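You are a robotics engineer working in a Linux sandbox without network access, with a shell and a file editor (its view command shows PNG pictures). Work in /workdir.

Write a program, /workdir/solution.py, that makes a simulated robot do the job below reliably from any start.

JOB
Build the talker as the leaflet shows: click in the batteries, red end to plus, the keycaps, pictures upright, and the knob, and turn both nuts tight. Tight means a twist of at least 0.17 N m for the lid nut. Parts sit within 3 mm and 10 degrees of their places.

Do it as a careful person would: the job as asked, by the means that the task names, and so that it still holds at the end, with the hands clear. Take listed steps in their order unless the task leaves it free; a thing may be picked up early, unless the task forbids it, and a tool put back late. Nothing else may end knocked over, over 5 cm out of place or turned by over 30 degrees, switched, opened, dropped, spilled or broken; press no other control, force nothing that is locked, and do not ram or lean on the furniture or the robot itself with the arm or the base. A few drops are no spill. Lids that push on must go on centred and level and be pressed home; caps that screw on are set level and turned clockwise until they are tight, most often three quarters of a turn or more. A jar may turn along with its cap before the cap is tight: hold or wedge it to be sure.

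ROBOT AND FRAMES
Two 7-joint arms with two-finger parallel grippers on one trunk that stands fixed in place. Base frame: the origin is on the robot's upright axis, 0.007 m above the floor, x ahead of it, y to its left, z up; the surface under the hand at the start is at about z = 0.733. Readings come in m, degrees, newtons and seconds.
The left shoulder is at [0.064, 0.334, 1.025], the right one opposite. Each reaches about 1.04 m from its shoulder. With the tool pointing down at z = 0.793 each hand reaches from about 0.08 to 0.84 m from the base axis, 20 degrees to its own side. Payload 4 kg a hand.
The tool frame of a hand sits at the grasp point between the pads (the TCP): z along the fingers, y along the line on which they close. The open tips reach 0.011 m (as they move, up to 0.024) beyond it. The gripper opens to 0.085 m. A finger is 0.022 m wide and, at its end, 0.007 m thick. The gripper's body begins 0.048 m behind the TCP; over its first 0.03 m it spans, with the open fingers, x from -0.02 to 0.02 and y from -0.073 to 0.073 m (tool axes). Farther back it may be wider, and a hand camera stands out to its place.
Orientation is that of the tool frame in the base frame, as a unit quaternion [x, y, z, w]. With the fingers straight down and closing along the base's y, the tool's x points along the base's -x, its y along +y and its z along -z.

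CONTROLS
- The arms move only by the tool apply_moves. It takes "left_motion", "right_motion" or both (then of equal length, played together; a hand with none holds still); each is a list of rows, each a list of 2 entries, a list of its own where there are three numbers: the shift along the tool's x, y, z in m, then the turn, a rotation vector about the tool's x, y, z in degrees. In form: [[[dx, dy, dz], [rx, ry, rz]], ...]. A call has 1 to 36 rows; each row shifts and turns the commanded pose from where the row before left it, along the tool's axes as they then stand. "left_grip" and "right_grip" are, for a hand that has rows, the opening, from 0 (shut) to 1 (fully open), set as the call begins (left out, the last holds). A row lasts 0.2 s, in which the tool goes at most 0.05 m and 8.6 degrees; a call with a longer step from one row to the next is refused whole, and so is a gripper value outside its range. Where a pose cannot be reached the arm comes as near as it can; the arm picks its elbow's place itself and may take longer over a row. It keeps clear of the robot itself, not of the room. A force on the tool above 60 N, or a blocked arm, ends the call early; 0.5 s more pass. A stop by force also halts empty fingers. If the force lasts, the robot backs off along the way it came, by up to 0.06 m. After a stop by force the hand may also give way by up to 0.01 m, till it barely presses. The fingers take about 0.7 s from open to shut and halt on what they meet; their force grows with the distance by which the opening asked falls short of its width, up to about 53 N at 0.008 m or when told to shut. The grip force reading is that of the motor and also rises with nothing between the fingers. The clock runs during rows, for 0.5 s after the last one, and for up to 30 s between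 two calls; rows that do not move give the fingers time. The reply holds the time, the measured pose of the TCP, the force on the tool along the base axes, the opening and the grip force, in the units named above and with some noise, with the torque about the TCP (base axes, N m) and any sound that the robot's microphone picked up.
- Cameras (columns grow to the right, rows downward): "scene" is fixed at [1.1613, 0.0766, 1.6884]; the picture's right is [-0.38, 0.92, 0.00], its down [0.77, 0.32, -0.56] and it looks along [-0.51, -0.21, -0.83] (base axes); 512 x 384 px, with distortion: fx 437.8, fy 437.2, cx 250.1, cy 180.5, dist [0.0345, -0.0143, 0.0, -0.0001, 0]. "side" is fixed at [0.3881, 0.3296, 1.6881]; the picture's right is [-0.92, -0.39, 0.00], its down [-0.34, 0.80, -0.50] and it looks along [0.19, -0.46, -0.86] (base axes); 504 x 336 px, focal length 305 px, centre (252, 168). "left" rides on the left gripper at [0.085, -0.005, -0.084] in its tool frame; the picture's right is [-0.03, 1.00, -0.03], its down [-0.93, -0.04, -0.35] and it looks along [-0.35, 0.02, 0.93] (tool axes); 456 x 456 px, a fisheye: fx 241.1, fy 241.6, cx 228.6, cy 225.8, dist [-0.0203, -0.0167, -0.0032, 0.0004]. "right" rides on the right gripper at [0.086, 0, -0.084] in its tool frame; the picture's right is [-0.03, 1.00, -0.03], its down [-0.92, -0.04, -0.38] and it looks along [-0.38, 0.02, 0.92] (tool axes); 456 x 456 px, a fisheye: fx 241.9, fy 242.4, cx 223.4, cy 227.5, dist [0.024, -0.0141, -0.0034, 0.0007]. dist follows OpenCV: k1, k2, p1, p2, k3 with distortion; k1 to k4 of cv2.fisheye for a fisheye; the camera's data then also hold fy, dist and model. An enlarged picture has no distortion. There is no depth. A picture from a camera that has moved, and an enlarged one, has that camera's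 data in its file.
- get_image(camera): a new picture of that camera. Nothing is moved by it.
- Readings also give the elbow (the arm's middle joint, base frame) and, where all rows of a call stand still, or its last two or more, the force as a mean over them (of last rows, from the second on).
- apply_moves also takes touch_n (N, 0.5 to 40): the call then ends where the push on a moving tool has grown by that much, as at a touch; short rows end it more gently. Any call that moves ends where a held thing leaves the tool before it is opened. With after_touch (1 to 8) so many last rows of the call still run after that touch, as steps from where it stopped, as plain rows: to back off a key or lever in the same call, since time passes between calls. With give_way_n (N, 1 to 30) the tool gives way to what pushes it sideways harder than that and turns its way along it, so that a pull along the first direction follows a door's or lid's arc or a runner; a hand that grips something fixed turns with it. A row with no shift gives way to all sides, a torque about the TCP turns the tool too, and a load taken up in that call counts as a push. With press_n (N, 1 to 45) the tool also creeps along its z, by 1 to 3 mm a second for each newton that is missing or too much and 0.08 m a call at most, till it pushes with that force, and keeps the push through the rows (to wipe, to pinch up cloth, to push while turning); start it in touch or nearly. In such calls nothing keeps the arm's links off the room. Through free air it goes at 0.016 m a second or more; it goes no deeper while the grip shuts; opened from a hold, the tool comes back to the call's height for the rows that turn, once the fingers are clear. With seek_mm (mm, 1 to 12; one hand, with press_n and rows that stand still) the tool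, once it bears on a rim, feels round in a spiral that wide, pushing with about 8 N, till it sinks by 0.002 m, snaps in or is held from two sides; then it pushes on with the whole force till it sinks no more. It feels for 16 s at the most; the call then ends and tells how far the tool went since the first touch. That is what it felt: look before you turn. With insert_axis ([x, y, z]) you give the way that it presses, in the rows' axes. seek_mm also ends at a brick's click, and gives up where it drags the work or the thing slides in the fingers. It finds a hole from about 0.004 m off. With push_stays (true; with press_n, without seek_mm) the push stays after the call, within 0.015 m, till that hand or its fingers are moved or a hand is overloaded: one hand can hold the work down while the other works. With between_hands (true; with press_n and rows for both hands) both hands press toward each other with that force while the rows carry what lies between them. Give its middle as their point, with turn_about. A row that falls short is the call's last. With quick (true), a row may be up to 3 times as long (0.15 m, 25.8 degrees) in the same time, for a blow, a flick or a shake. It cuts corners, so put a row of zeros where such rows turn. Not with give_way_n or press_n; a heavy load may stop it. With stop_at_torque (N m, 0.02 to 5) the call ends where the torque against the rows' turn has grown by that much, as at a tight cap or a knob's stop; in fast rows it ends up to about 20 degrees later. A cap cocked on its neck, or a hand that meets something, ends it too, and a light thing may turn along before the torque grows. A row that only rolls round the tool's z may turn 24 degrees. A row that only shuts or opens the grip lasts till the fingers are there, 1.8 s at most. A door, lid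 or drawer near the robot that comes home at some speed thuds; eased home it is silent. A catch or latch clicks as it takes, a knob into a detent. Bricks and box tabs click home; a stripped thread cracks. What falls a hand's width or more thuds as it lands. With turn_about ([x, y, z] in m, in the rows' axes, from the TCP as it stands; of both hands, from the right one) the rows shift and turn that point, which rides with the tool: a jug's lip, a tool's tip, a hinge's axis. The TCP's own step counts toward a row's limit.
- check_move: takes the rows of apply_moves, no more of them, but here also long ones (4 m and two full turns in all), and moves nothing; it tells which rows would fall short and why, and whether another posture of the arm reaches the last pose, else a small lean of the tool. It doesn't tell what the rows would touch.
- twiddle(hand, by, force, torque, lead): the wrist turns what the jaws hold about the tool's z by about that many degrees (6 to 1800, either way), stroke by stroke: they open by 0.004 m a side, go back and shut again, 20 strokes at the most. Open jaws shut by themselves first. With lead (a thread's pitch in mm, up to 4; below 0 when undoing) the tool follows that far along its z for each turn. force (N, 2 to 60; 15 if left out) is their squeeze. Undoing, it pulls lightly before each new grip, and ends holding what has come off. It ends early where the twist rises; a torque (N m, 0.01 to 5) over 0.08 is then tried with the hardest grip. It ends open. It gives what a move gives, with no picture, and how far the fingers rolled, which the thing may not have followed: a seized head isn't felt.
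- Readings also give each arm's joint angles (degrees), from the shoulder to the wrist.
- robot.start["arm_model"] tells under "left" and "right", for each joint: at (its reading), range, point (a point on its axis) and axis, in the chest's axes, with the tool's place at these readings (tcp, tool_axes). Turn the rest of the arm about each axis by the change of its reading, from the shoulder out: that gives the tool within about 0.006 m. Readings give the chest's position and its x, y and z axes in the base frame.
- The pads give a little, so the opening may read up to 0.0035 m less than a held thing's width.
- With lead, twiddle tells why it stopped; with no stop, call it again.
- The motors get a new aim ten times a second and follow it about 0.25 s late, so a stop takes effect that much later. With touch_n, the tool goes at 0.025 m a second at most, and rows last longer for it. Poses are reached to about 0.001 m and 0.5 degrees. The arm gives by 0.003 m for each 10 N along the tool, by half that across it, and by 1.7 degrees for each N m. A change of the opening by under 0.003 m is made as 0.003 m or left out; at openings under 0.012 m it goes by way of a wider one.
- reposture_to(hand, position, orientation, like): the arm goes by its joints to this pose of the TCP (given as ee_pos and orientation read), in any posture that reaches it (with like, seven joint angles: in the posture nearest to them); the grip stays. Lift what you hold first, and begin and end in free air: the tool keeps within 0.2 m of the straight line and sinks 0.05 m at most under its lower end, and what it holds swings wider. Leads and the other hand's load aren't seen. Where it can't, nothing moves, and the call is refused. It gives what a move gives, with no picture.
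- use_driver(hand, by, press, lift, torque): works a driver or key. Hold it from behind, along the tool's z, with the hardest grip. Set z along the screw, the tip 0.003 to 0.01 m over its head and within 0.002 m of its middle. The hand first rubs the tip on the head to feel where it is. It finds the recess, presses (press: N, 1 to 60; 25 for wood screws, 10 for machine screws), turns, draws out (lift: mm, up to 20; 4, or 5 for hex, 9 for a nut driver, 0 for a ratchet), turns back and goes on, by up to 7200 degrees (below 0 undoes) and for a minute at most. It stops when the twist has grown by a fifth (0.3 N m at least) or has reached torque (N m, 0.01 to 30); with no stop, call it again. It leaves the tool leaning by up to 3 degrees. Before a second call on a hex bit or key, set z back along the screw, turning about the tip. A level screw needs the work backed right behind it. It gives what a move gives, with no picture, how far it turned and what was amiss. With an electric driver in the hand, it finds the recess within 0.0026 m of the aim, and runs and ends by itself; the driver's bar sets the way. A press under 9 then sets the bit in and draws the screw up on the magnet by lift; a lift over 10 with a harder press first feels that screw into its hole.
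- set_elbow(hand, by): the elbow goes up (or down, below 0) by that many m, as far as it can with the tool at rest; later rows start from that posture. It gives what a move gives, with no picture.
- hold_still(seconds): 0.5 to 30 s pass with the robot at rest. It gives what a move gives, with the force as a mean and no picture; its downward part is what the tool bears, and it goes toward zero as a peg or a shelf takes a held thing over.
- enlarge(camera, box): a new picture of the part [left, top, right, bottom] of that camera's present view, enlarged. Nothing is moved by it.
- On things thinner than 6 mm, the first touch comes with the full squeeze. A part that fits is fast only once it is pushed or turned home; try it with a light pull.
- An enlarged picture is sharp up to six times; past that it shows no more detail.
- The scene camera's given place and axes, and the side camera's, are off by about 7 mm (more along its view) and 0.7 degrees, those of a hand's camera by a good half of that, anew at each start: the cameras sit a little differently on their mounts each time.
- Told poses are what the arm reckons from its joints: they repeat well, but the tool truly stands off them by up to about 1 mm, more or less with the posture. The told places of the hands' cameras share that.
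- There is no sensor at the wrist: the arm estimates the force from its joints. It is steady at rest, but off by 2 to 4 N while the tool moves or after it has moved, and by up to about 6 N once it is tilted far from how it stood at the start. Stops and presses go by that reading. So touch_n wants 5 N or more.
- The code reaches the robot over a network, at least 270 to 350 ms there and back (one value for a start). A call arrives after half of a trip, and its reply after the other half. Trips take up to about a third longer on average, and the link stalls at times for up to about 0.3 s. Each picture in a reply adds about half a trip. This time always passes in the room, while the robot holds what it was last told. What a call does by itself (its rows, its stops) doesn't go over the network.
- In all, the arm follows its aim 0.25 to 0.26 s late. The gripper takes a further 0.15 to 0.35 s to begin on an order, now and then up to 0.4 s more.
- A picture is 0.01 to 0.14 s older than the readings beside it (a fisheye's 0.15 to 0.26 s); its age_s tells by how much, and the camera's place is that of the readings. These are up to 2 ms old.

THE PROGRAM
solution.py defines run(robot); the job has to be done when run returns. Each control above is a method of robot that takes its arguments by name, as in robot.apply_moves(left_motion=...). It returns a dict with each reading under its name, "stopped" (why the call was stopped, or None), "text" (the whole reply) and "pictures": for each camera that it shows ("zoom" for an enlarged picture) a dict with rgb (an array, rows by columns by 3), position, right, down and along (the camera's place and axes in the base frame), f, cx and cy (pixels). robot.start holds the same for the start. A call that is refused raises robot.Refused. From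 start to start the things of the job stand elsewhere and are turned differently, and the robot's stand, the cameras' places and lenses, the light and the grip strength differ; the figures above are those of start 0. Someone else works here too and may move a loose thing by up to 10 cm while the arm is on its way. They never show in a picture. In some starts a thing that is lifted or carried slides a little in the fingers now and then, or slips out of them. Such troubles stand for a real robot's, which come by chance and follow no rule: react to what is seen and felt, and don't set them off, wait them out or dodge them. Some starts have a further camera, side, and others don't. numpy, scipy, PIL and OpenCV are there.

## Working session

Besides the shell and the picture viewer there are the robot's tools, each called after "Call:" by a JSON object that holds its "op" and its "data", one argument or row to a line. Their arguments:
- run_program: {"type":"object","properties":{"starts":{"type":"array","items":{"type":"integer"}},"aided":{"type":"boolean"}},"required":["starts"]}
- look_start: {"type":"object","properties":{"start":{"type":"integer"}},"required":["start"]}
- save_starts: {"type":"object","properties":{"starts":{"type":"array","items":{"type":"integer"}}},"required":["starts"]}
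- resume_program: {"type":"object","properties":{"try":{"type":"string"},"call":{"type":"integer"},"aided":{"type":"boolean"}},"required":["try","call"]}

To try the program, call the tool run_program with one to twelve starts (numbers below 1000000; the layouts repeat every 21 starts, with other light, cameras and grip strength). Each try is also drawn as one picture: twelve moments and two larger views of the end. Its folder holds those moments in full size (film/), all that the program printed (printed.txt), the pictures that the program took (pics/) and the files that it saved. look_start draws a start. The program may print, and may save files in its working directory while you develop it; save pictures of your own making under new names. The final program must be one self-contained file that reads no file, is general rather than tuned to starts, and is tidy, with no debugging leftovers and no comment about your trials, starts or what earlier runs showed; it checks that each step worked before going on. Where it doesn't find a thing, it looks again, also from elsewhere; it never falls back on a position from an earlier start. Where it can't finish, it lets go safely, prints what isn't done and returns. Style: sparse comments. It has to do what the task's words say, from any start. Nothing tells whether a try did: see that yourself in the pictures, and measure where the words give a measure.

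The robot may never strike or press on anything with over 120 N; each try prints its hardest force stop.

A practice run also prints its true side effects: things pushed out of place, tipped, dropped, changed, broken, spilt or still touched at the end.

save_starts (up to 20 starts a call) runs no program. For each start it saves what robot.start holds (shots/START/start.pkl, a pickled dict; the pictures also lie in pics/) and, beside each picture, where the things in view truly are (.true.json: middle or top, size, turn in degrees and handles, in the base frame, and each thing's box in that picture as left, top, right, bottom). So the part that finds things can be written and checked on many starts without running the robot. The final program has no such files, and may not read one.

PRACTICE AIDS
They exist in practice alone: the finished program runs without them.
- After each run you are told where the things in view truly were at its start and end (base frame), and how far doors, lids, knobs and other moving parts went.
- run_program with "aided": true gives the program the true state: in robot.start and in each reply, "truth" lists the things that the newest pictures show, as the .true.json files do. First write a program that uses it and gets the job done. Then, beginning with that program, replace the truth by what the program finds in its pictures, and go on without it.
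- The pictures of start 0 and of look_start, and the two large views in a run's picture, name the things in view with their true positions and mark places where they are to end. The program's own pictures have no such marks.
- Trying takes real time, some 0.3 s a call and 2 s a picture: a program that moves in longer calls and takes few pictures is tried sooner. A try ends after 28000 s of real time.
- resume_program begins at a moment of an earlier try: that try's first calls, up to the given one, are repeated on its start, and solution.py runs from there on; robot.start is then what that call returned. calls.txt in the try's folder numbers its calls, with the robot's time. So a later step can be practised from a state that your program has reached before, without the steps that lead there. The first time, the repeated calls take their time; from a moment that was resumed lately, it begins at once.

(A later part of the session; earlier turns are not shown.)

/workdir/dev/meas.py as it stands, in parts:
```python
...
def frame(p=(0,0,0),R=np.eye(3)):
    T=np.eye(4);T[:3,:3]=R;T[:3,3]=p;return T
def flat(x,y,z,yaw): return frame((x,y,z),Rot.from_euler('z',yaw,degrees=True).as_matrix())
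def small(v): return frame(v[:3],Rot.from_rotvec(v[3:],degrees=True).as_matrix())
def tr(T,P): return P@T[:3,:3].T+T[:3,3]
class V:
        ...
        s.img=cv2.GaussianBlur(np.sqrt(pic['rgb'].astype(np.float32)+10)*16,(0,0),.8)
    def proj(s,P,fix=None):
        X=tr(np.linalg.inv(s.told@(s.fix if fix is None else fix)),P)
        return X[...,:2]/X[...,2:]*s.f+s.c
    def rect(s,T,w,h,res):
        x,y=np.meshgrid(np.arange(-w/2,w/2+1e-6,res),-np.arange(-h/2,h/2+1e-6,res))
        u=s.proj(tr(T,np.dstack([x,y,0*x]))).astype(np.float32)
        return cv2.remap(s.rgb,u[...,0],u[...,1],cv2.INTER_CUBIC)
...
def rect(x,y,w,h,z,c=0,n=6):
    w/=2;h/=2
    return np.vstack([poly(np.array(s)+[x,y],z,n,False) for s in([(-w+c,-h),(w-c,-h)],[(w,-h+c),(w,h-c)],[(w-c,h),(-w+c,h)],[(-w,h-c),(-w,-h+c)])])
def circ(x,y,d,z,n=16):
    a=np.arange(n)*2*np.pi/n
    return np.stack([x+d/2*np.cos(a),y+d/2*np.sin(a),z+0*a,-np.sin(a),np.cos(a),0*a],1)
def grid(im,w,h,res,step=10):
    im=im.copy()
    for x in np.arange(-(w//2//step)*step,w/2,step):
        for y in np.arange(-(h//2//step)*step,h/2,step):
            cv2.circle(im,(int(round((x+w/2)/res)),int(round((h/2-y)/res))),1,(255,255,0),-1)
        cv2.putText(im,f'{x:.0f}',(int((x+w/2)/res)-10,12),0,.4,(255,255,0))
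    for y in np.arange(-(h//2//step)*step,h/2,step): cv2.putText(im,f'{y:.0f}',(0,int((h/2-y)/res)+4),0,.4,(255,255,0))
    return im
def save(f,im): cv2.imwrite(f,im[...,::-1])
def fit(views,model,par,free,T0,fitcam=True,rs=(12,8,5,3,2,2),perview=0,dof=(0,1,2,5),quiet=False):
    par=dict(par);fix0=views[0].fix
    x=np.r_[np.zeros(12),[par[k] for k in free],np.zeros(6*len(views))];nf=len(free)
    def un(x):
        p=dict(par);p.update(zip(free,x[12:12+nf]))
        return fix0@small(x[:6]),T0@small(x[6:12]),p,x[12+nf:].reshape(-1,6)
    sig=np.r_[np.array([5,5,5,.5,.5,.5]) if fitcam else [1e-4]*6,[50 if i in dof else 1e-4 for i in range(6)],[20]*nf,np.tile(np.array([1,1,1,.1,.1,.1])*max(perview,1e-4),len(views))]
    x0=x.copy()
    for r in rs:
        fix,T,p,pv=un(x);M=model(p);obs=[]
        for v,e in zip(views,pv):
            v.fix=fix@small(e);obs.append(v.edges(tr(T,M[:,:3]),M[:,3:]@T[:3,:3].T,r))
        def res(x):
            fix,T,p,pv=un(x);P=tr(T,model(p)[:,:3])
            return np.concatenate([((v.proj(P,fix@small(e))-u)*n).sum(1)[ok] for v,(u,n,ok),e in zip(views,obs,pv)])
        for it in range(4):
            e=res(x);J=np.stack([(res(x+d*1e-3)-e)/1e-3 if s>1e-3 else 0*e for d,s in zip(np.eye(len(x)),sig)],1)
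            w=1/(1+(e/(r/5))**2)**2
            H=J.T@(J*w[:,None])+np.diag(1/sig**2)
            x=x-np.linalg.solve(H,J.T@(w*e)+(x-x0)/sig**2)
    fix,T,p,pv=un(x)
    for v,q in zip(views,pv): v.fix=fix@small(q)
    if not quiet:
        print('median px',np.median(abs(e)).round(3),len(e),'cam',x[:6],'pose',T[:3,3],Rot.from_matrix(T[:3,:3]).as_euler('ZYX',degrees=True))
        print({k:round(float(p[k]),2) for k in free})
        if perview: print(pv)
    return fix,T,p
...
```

View /tmp/m.png

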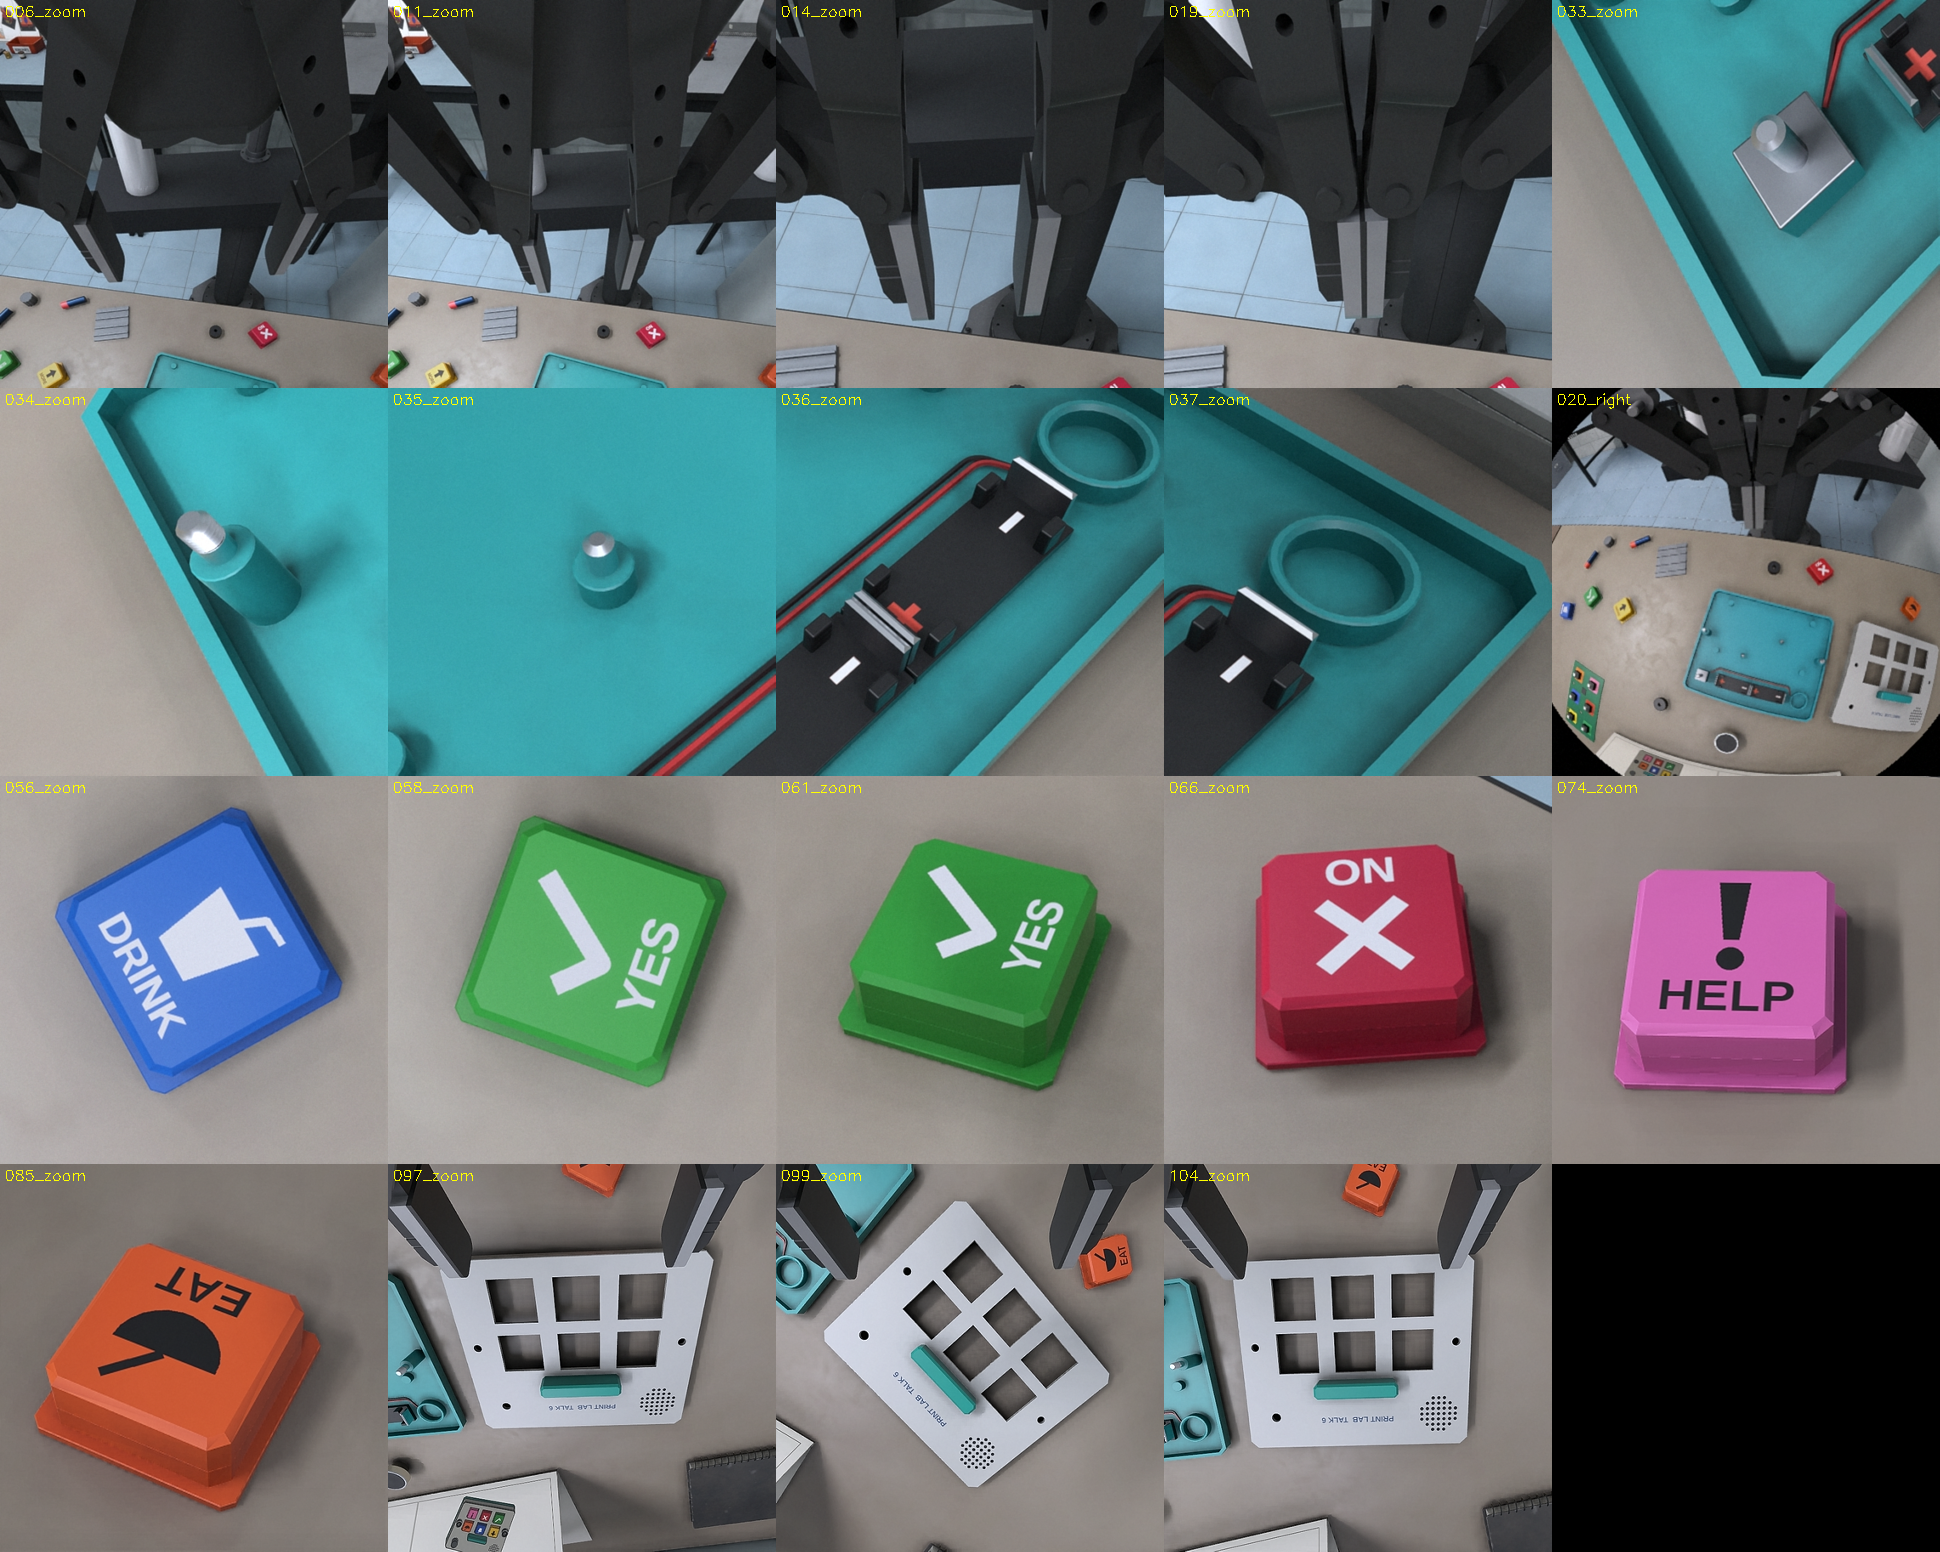

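```bash
cd /workdir/dev && python3 - <<'E'
s=open('meas.py').read()
s=s.replace("""    def proj(s,P,fix=None):
        X=tr(np.linalg.inv(s.told@(s.fix if fix is None else fix)),P)
        return X[...,:2]/X[...,2:]*s.f+s.c""","""    k=np.zeros(5)
    def proj(s,P,fix=None,k=None):
        k=s.k if k is None else k
        X=tr(np.linalg.inv(s.told@(s.fix if fix is None else fix)),P)
        u=X[...,:2]/X[...,2:]
        return (u*(1+(k[0]+np.array([0,k[1]]))/100+k[4]/100*(u**2).sum(-1,keepdims=True))+k[2:4]/100)*s.f+s.c""")
s=s.replace("v.fix=fix@small(e);obs","v.fix=fix@small(e);v.k=kk(p,v);obs").replace("v.proj(P,fix@small(e))","v.proj(P,fix@small(e),kk(p,v))")
s=s.replace("def fit(","def kk(p,v): return np.array([p.get('k%d'%i,v.k[i]) for i in range(5)])\ndef fit(")
s=s.replace("for v,q in zip(views,pv): v.fix=fix@small(q)","for v,q in zip(views,pv): v.fix=fix@small(q);v.k=kk(p,v)")
open('meas.py','w').write(s)
E
cat > m3.py <<'E'
from m2 import *
fix,T,p=pickle.load(open('case1.pkl','rb'))
L+=pickle.load(open('../runs/009_start0/log.pkl','rb'))
for ks in ([],['k0'],['k0','k1','k2','k3','k4']):
    vs=[V(l['pic'],fix) for l in L if l['tag']=='talker case']
    q=dict(p,**{k:0 for k in ks})
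    f2,T2,q=fit(vs,model,q,[k for k in q if k!='hz'],T,rs=(3,2,2,1.5),perview=.3,quiet=not ks)
    print(f2[:3,3],Rot.from_matrix(f2[:3,:3]).as_rotvec(degrees=True),q['w'],q['h'])
    if len(ks)==1: pickle.dump((f2,T2,q),open('case2.pkl','wb'))
E
time python3 m3.py
```

```text
[ 1.381 -2.881  2.457] [ 0.165 -0.273 -0.145] 215.70790723399261 179.8000214575953
median px 0.127 6543 cam [-0.086 -0.025  2.677  0.005  0.02  -0.048] pose [ 676.198 -194.822  733.021] [-107.911    0.       0.   ]
{'w': 216.02, 'h': 180.06, 'z': 13.39, 'wi': 208.59, 'hi': 172.7, 'rx': -78.72, 'ry': 58.1, 'rd': 28.84, 'ri': 23.74, 'rz': 13.07, 'sx': 71.92, 'sy1': 12.04, 'sy2': -71.9, 'sd': 9.31, 'sz': 12.1, 'px': 80.13, 'py': 58.15, 'pw': 17.62, 'pz': 21.94, 'shx': 79.95, 'shy': 58.06, 'shd': 3.58, 'shz': 43.51, 't1x': -93.8, 't1y': -11.8, 't2x': 93.98, 't2y': -11.88, 'td': 3.88, 'tz': 40.68, 'pod': 11.96, 'poz': 28.05, 'p1x': -26.96, 'p1y': -29.99, 'p2x': 26.96, 'p2y': 8.01, 'pid': 2.57, 'piz': 19.58, 'hx': 1.05, 'hy': 58.03, 'hw': 111.16, 'hh': 21.57, 'b1': -26.61, 'b2': 29.31, 'md': 18.67, 'my': 58.03, 'ml': 7.6, 'mw': 2.55, 'k0': -0.14}
[[ 0.026 -0.129 -0.136  0.006  0.002  0.003]
 [ 0.059  0.029  0.229  0.001  0.004  0.001]
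 [-0.351 -0.167 -0.301  0.01  -0.016 -0.002]
 [ 0.052  0.129  0.172 -0.005  0.003  0.002]
 [ 0.21   0.029 -0.065 -0.004  0.012  0.002]
 [ 0.082  0.268  0.211 -0.016  0.008  0.009]
 [ 0.174 -0.137 -0.011  0.007  0.003  0.001]
 [-0.062 -0.005 -0.1    0.    -0.009  0.001]
 [-0.256  0.195 -0.058 -0.009 -0.015 -0.012]
 [-0.115 -0.162 -0.245  0.004 -0.002 -0.004]
 [ 0.274 -0.189  0.222  0.009  0.006 -0.   ]
 [-0.031  0.095  0.022 -0.006  0.002 -0.002]
 [-0.064  0.046  0.069  0.002  0.001  0.001]]
[ 1.387 -2.85   2.381] [ 0.172 -0.274 -0.142] 216.0204183481038 180.05766075634767
median px 0.127 6542 cam [ 0.038  0.104  2.666 -0.037  0.064 -0.044] pose [ 676.19  -194.833  733.041] [-107.917    0.       0.   ]
{'w': 215.84, 'h': 179.91, 'z': 13.38, 'wi': 208.41, 'hi': 172.55, 'rx': -78.67, 'ry': 58.05, 'rd': 28.8, 'ri': 23.66, 'rz': 13.03, 'sx': 71.86, 'sy1': 12.04, 'sy2': -71.83, 'sd': 9.31, 'sz': 12.09, 'px': 80.06, 'py': 58.1, 'pw': 17.6, 'pz': 21.95, 'shx': 79.88, 'shy': 58.01, 'shd': 3.58, 'shz': 43.51, 't1x': -93.72, 't1y': -11.78, 't2x': 93.91, 't2y': -11.87, 'td': 3.89, 'tz': 40.66, 'pod': 11.96, 'poz': 28.04, 'p1x': -26.95, 'p1y': -29.97, 'p2x': 26.92, 'p2y': 8.01, 'pid': 2.56, 'piz': 19.57, 'hx': 1.03, 'hy': 57.99, 'hw': 111.06, 'hh': 21.54, 'b1': -26.61, 'b2': 29.25, 'md': 18.65, 'my': 57.98, 'ml': 7.6, 'mw': 2.53, 'k0': -0.04, 'k1': -0.02, 'k2': 0.14, 'k3': 0.13, 'k4': -0.03}
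[[ 0.046 -0.124 -0.121  0.006  0.003  0.003]
 [ 0.071  0.042  0.21   0.     0.005  0.001]
 [-0.337 -0.173 -0.257  0.011 -0.015 -0.001]
 [ 0.06   0.147  0.152 -0.006  0.003  0.001]
 [ 0.208  0.037 -0.087 -0.005  0.011  0.002]
 [ 0.1    0.259  0.247 -0.015  0.008  0.011]
 [ 0.19  -0.125 -0.027  0.007  0.004  0.001]
 [-0.057 -0.006 -0.148 -0.001 -0.008 -0.   ]
 [-0.231  0.191 -0.027 -0.009 -0.014 -0.011]
 [-0.136 -0.183 -0.223  0.006 -0.004 -0.003]
 [ 0.248 -0.199  0.232  0.009  0.006 -0.001]
 [-0.069  0.095  0.005 -0.006  0.001 -0.003]
 [-0.092  0.04   0.053  0.002 -0.     0.   ]]
[ 1.512 -2.721  2.371] [ 0.13  -0.23  -0.137] 215.8426163144761 179.90866118942603
real	0m18.065s
user	0m22.838s
sys	0m0.255s
```

```bash
cd /workdir/dev && cat > m4.py <<'E'
from meas import *
fixR,T,p=pickle.load(open('case2.pkl','rb'))
L=pickle.load(open('../runs/007_start0/log.pkl','rb'))+pickle.load(open('../runs/009_start0/log.pkl','rb'))
def get(tag,fix): return [V(l['pic'],fix) for l in L if l['tag']==tag]
if __name__=='__main__':
    vl=get('talker lid',np.eye(4));vb=get('switch board',fixR)
    a=grid(vl[0].rect(flat(757,46,733+19,-113),240,200,.24),240,200,.24)
    b=grid(vb[0].rect(flat(802,-570,735,164),192,160,.192),192,160,.192)
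    save('/tmp/m.png',np.hstack([a,b]))
E
python3 m4.py
```

```text
(no output)
```

View /tmp/m.png

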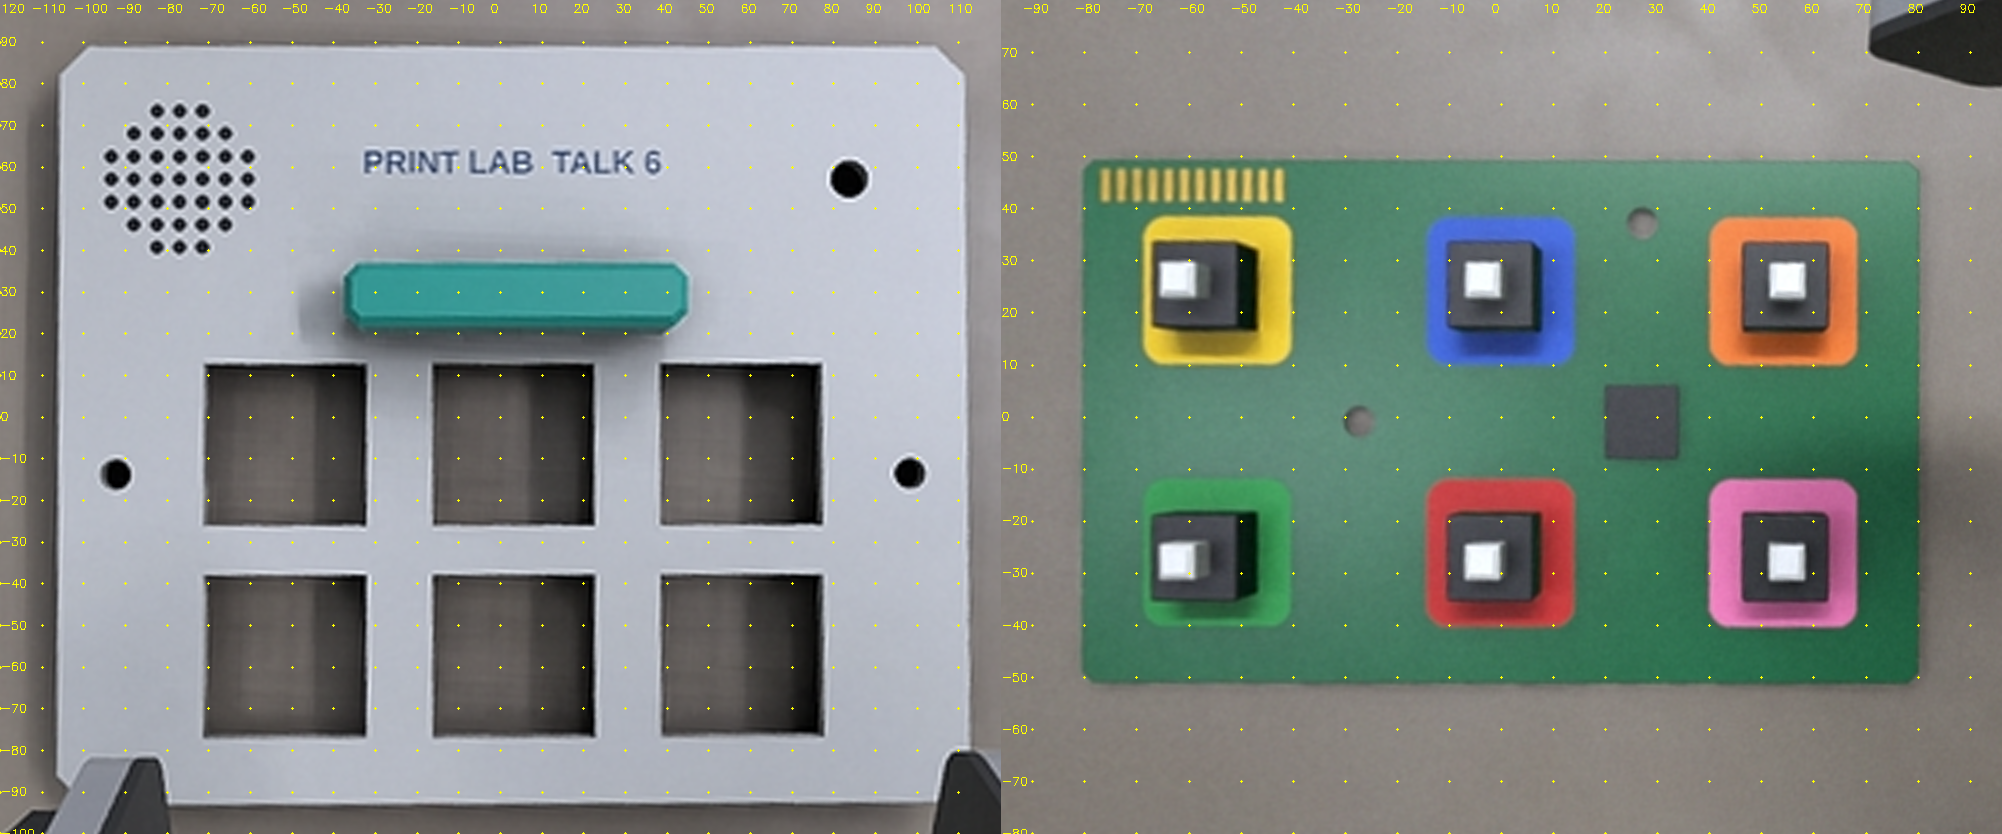

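```bash
cd /workdir/dev && cat > m5.py <<'E'
from m4 import *
vl=get('talker lid',np.eye(4));vb=get('switch board',fixR)
def lid0(p):
    g=type('P',(),p)
    return np.vstack([rect(0,0,216,180,g.z,9,24),*[rect(x*g.px,g.cy+y*g.py/2,g.w,g.w,g.z,1) for x in(-1,0,1) for y in(-1,1)]])
def lid(p):
    g=type('P',(),p)
    return np.vstack([lid0(p),circ(-g.tx,g.ty,g.td,g.z),circ(g.tx,g.ty,g.td,g.z),circ(g.sx,g.sy,g.sd,g.z),rect(0,g.hy,g.hw,g.hh,g.hz,4,10),circ(g.gx,g.gy,g.gd,g.z)])
p=dict(z=20,px=54,py=50,cy=-30,w=38.5,tx=94,ty=-12,td=7.5,sx=80,sy=58,sd=9,hy=28,hw=76,hh=13,hz=37,gx=-79,gy=58,gd=3)
fixL,Tl,p=fit(vl,lid0,p,[],flat(757,46,733,-113),rs=(16,16,12,12,8,5,3))
fixL,Tl,p=fit(vl,lid,p,[k for k in p if k!='z'],Tl,rs=(3,2,2,1.5),perview=.3)
def board(p):
    g=type('P',(),p);K=[(x*g.px,y*g.py/2) for x in(-1,0,1) for y in(-1,1)]
    return np.vstack([rect(0,0,160,100,g.z,4,24),*[rect(x,y,g.pad,g.pad,g.z,4) for x,y in K],*[rect(x,y,g.hw,g.hw,g.hz,1) for x,y in K],*[rect(x,y,g.sw,g.sw,g.sz,1) for x,y in K],circ(g.h1x,g.h1y,g.hd,g.z),circ(g.h2x,g.h2y,g.hd,g.z),rect(g.cx,g.cy,g.cw,g.cw,g.cz)])
q=dict(z=2,px=54,py=50,pad=28,hw=15.6,hz=12,sw=6,sz=18.5,h1x=-27,h1y=0,h2x=27,h2y=38,hd=6,cx=27,cy=0,cw=14,cz=3)
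_,Tb,q=fit(vb,board,q,[],flat(802,-570,733,164),fitcam=False,rs=(6,4))
_,Tb,q=fit(vb,board,q,[k for k in q if k!='z'],Tb,fitcam=False,rs=(4,3,2,1.5),perview=.3)
pickle.dump((fixR,fixL),open('fix.pkl','wb'))
out=[]
def key(p): 
    g=type('P',(),p);return np.vstack([rect(0,0,41,41,g.fz,4,12),rect(0,0,g.tw,g.tw,16,4,12),rect(0,0,g.bw,g.bw,g.bz,4,12)])
KT={}
for n,fx,c in [('more',fixR,(595,-458,34)),('drink',fixR,(601,-643,-3)),('eat',fixL,(622,123,-138)),('yes',fixR,(567,-557,134)),('no',fixR,(531,-74,-60)),('help',fixL,(613,295,82))]:
    v=get(n+' keycap',fx);k=dict(fz=1.5,tw=33,bw=36,bz=14.5)
    _,Tk,k=fit(v,key,k,[],flat(c[0],c[1],733,c[2]),fitcam=False,rs=(10,6,4),perview=.2,quiet=True)
    _,Tk,k=fit(v,key,k,list(k),Tk,fitcam=False,rs=(4,3,2),perview=.2,quiet=True);print(n,Tk[:3,3],{a:round(b,2) for a,b in k.items()})
    KT[n]=v[0].rect(Tk@frame((0,0,16)),44,44,.07)
    out.append(grid(KT[n],44,44,.07,4))
pickle.dump(KT,open('icons.pkl','wb'))
save('/tmp/m.png',np.vstack([np.hstack(out[:3]),np.hstack(out[3:])]))
E
python3 m5.py | grep -v '^ \[\|^\[\['
```

```text
median px 0.145 1673 cam [-3.041  2.293  2.023  0.659  0.148  0.007] pose [756.009  45.65  732.315] [-112.899    0.       0.   ]
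{}
median px 0.069 2397 cam [-0.155 -0.037 -0.103 -0.009  0.034 -0.029] pose [756.021  45.645 732.408] [-112.879    0.       0.   ]
{'px': 54.11, 'py': 50.02, 'cy': -30.04, 'w': 38.36, 'tx': 94.35, 'ty': -11.97, 'td': 6.65, 'sx': 80.29, 'sy': 58.26, 'sd': 8.24, 'hy': 28.13, 'hw': 76.28, 'hh': 14.11, 'hz': 36.63, 'gx': -79.31, 'gy': 58.35, 'gd': 2.66}
median px 0.521 2658 cam [0. 0. 0. 0. 0. 0.] pose [ 802.325 -569.297  733.493] [163.928   0.      0.   ]
{}
median px 0.173 2618 cam [0. 0. 0. 0. 0. 0.] pose [ 802.478 -569.35   733.581] [163.902   0.      0.   ]
{'px': 54.17, 'py': 50.13, 'pad': 28.26, 'hw': 15.75, 'hz': 11.71, 'sw': 6.26, 'sz': 17.88, 'h1x': -26.94, 'h1y': -0.01, 'h2x': 27.14, 'h2y': 38.03, 'hd': 5.93, 'cx': 26.83, 'cy': 0.26, 'cw': 13.96, 'cz': 2.49}
more [ 595.299 -457.681  732.676] {'fz': np.float64(1.9), 'tw': np.float64(33.18), 'bw': np.float64(36.2), 'bz': np.float64(14.52)}
drink [ 600.548 -642.458  733.128] {'fz': np.float64(1.73), 'tw': np.float64(33.03), 'bw': np.float64(36.02), 'bz': np.float64(14.48)}
eat [621.735 123.051 733.771] {'fz': np.float64(1.46), 'tw': np.float64(33.04), 'bw': np.float64(36.22), 'bz': np.float64(13.6)}
yes [ 566.999 -556.326  732.616] {'fz': np.float64(2.08), 'tw': np.float64(33.12), 'bw': np.float64(36.18), 'bz': np.float64(14.53)}
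no [530.541 -74.829 733.323] {'fz': np.float64(1.68), 'tw': np.float64(33.01), 'bw': np.float64(36.02), 'bz': np.float64(14.44)}
help [613.402 295.323 734.283] {'fz': np.float64(1.77), 'tw': np.float64(32.98), 'bw': np.float64(35.97), 'bz': np.float64(14.44)}
```

View /tmp/m.png

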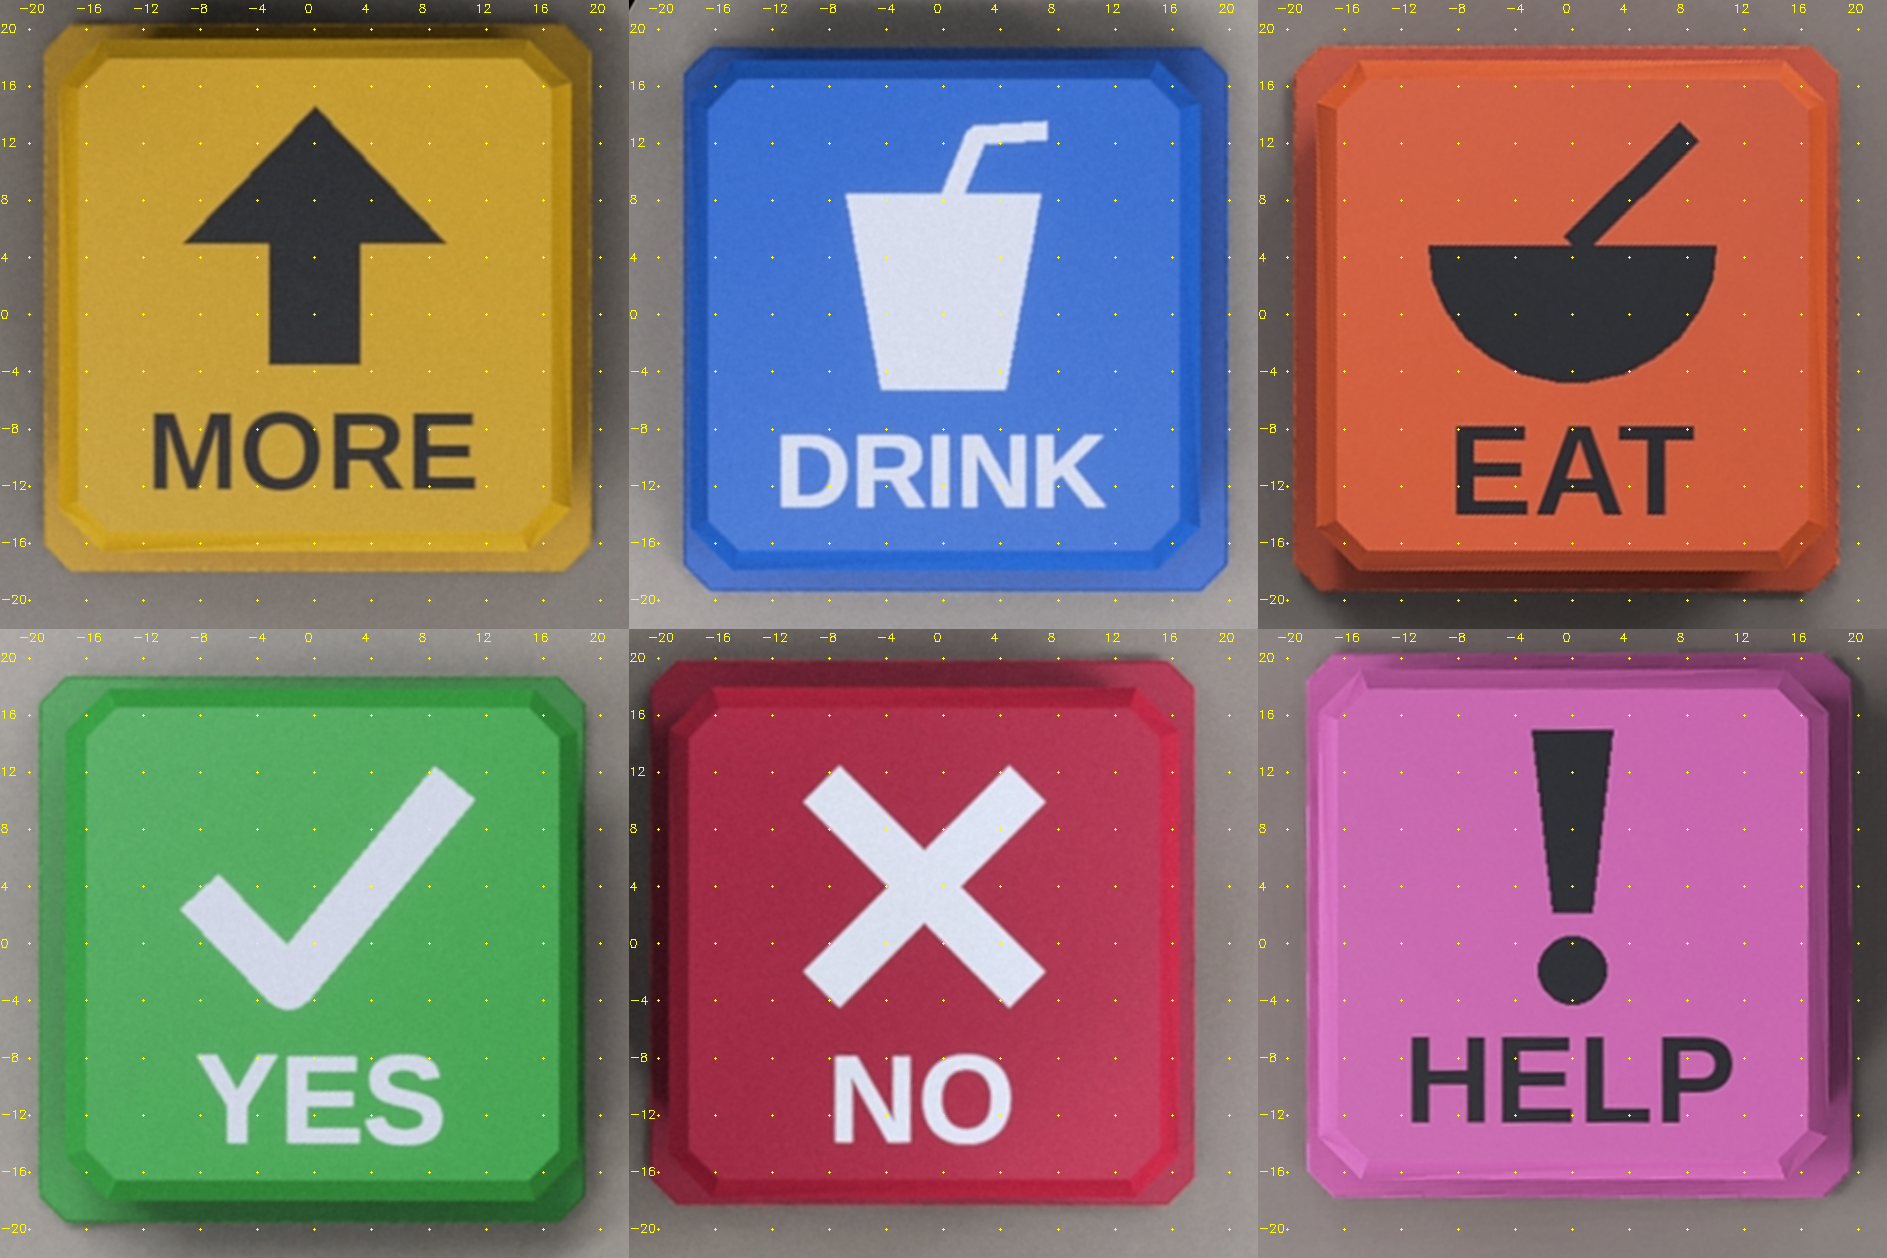

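```bash
cd /workdir/dev && cat > m6.py <<'E'
from m4 import *
fixR,fixL=pickle.load(open('fix.pkl','rb'))
KT=pickle.load(open('icons.pkl','rb'))
sh=dict(more=(0,1.5),drink=(0,0),eat=(0,0),yes=(.6,0),no=(-1.3,0),help=(0,1.4))
for n,im in KT.items():
    f=cv2.GaussianBlur(im.astype(np.float32),(0,0),1.5)
    def edge(ax,pos):
        a=f[150:480].mean(0) if ax==0 else f[:,150:480].mean(1)[::-1]
        g=np.linalg.norm(np.gradient(a,axis=0),axis=1);i=int((pos+22)/.07);w=g[i-7:i+8];k=np.maximum(w-.5*w.max(),0)
        return (k*np.arange(i-7,i+8)).sum()/k.sum()*.07-22+(0.04 if ax else 0)
    e=[edge(0,sh[n][0]-16.5),edge(0,sh[n][0]+16.5),edge(1,sh[n][1]-16.5),edge(1,sh[n][1]+16.5)]
    s=33/(e[1]-e[0]);c=np.array([(e[0]+e[1])/2,e[3]-16.5/s])
    g=np.sqrt(im.astype(np.float32)+10).mean(2);bg=np.median(g[120:500,120:500]);d=abs(g-bg);m=(d>np.percentile(d[120:500,120:500],97)*.5).astype(np.uint8)
    m[:90]=0;m[540:]=0;m[:,:100]=0;m[:,520:]=0
    cs,_=cv2.findContours(m,cv2.RETR_EXTERNAL,cv2.CHAIN_APPROX_NONE)
    print(n,np.round(e,2))
    tx=[]
    for k in cs:
        if len(k)<50: continue
        a=cv2.approxPolyDP(k,3,True)[:,0]*.07;a=(np.c_[a[:,0]-22,22-a[:,1]]-c)*s
        if a[:,1].max()>-6: print('  ',[tuple(map(float,q)) for q in a.round(1)])
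        else: tx.append(a)
    tx=np.vstack(tx);print('   text',tx.min(0),tx.max(0))
out=[]
for l in L:
    if l['tag']=='fingers':
        v=V(l['pic'],fixR);T=frame(np.array(l['p'])*1000,Rot.from_quat(l['q']).as_matrix())
        F=T@frame((11,0,0),np.array([[0,1,0],[0,0,-1],[-1,0,0]]).T)
        im=grid(v.rect(F,130,70,.2),130,70,.2,5);cv2.putText(im,str(l['width']),(250,40),0,1,(255,255,0));out.append(np.clip(im*1.8,0,255).astype(np.uint8))
save('/tmp/m.png',np.vstack([np.hstack(out[:3]),np.hstack(out[3:])]))
for n,c,mod,par in [('lid nut',(521,-163),lambda p:np.vstack([circ(0,0,p['d'],12,64),circ(0,0,p['h'],12,32)]),dict(d=23,h=6.6)),
  ('volume knob',(427,-547),lambda p:np.vstack([circ(0,0,p['d'],17,96)]),dict(d=25)),
  ('speaker',(821,-253),lambda p:np.vstack([circ(0,0,p['d'],21,64),circ(0,0,p['o'],p['z'],64)]),dict(d=35,o=38,z=20))]:
    v=get(n,fixR)
    if 'knob' in n: v=v[1:]
    _,T,par=fit(v,mod,par,[],flat(*c,733,0),fitcam=False,rs=(10,8),dof=(0,1,2),perview=.2,quiet=True)
    _,T,par=fit(v,mod,par,list(par),T,fitcam=False,rs=(8,5,4),dof=(0,1,2),perview=.2,quiet=True);print(n,T[:3,3],par)
E
python3 m6.py
```

```text
more [-16.57  16.57 -15.25  17.94]
   [(0.0, 13.1), (-9.0, 3.7), (-3.1, 3.5), (-3.1, -4.8), (3.1, -4.8), (3.1, 3.5), (9.0, 3.7)]
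   text [-11.106 -13.542] [11.061 -8.244]
drink [-16.51  16.51 -16.51  16.5 ]
   [(7.2, 13.5), (2.2, 13.3), (1.5, 12.6), (-0.2, 8.5), (-6.8, 8.4), (-4.4, -5.2), (4.3, -5.2), (6.8, 8.4), (1.5, 8.7), (2.9, 11.9), (7.1, 12.2)]
   text [-11.352 -13.475] [11.247 -8.368]
eat [-16.52  16.51 -16.52  16.5 ]
   [(8.7, 12.2), (7.4, 13.4), (-0.5, 5.6), (-0.2, 4.8), (-10.0, 4.8), (-9.7, 2.3), (-8.8, 0.1), (-7.6, -1.5), (-5.5, -3.1), (-3.5, -4.2), (-1.1, -4.7), (1.1, -4.7), (3.6, -4.2), (7.3, -1.8), (9.2, 1.0), (9.8, 2.4), (10.1, 4.7), (1.5, 5.0)]
   text [ -8.128 -13.957] [ 8.449 -7.802]
yes [-16.    17.11 -16.56  16.55]
   [(10.5, 10.2), (7.7, 12.3), (-2.5, 0.0), (-7.2, 4.8), (-9.4, 3.0), (-9.9, 2.3), (-3.7, -4.1), (-2.7, -4.6), (-1.6, -4.4), (0.3, -2.5), (10.2, 9.5)]
   text [ -8.665 -13.997] [ 8.36  -7.717]
no [-17.86  15.13 -16.5   16.52]
   [(-6.0, 12.4), (-8.4, 9.8), (-2.6, 3.9), (-8.4, -2.0), (-5.9, -4.4), (0.1, 1.4), (6.1, -4.4), (8.4, -1.9), (2.6, 4.0), (8.4, 10.0), (5.9, 12.4), (-0.1, 6.6)]
   text [ -6.214 -14.075] [ 6.04  -7.773]
help [-16.45  16.48 -15.28  17.83]
   [(-0.5, -0.9), (-2.0, -1.9), (-2.4, -3.7), (-1.3, -5.3), (0.4, -5.6), (2.0, -4.5), (2.4, -2.8), (1.2, -1.2)]
   [(-2.8, 13.6), (-1.4, 0.9), (1.3, 0.8), (2.8, 13.4)]
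   text [-11.26  -13.844] [11.121 -7.95 ]
lid nut [ 521.114 -162.613  734.017] {'d': np.float64(23.057846817075145), 'h': np.float64(6.63579574396029)}
volume knob [ 427.134 -547.044  732.979] {'d': np.float64(24.79010079522396)}
speaker [ 820.806 -253.073  733.754] {'d': np.float64(35.2106701816964), 'o': np.float64(37.91787094945566), 'z': np.float64(19.373313736792245)}
```

View /tmp/m.png

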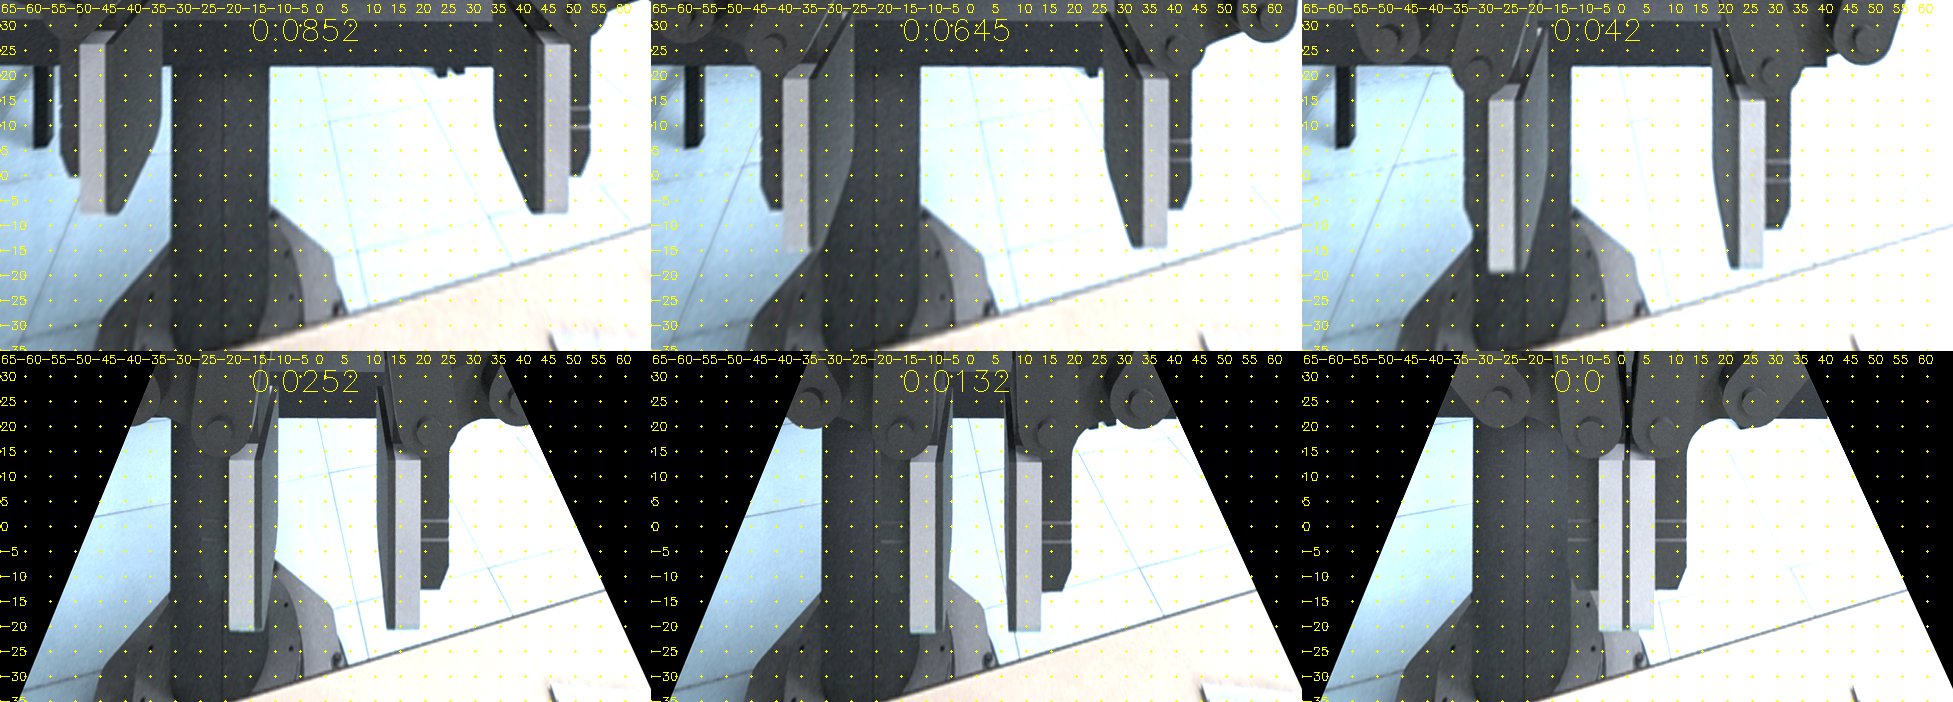

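```bash
cd /workdir/dev && cat > m7.py <<'E'
from m4 import *
fixR,fixL=pickle.load(open('fix.pkl','rb'))
out=[]
for n,i,P,k in [('lid nut',0,(521.114,-162.613,746.017),16),('volume knob',2,(427.134,-547.044,749.979),12)]:
    v=get(n,fixR)[i];im=v.rect(flat(*P,0),30,30,.05);out.append(grid(np.clip(im*1.7,0,255).astype(np.uint8),30,30,.05,2))
v=get('battery',fixR)
out.append(grid(v[0].rect(flat(472,-594,740,-32),60,60,.1),60,60,.1,5))
save('/tmp/m.png',np.hstack(out))
E
python3 m7.py
```

```text
(no output)
```

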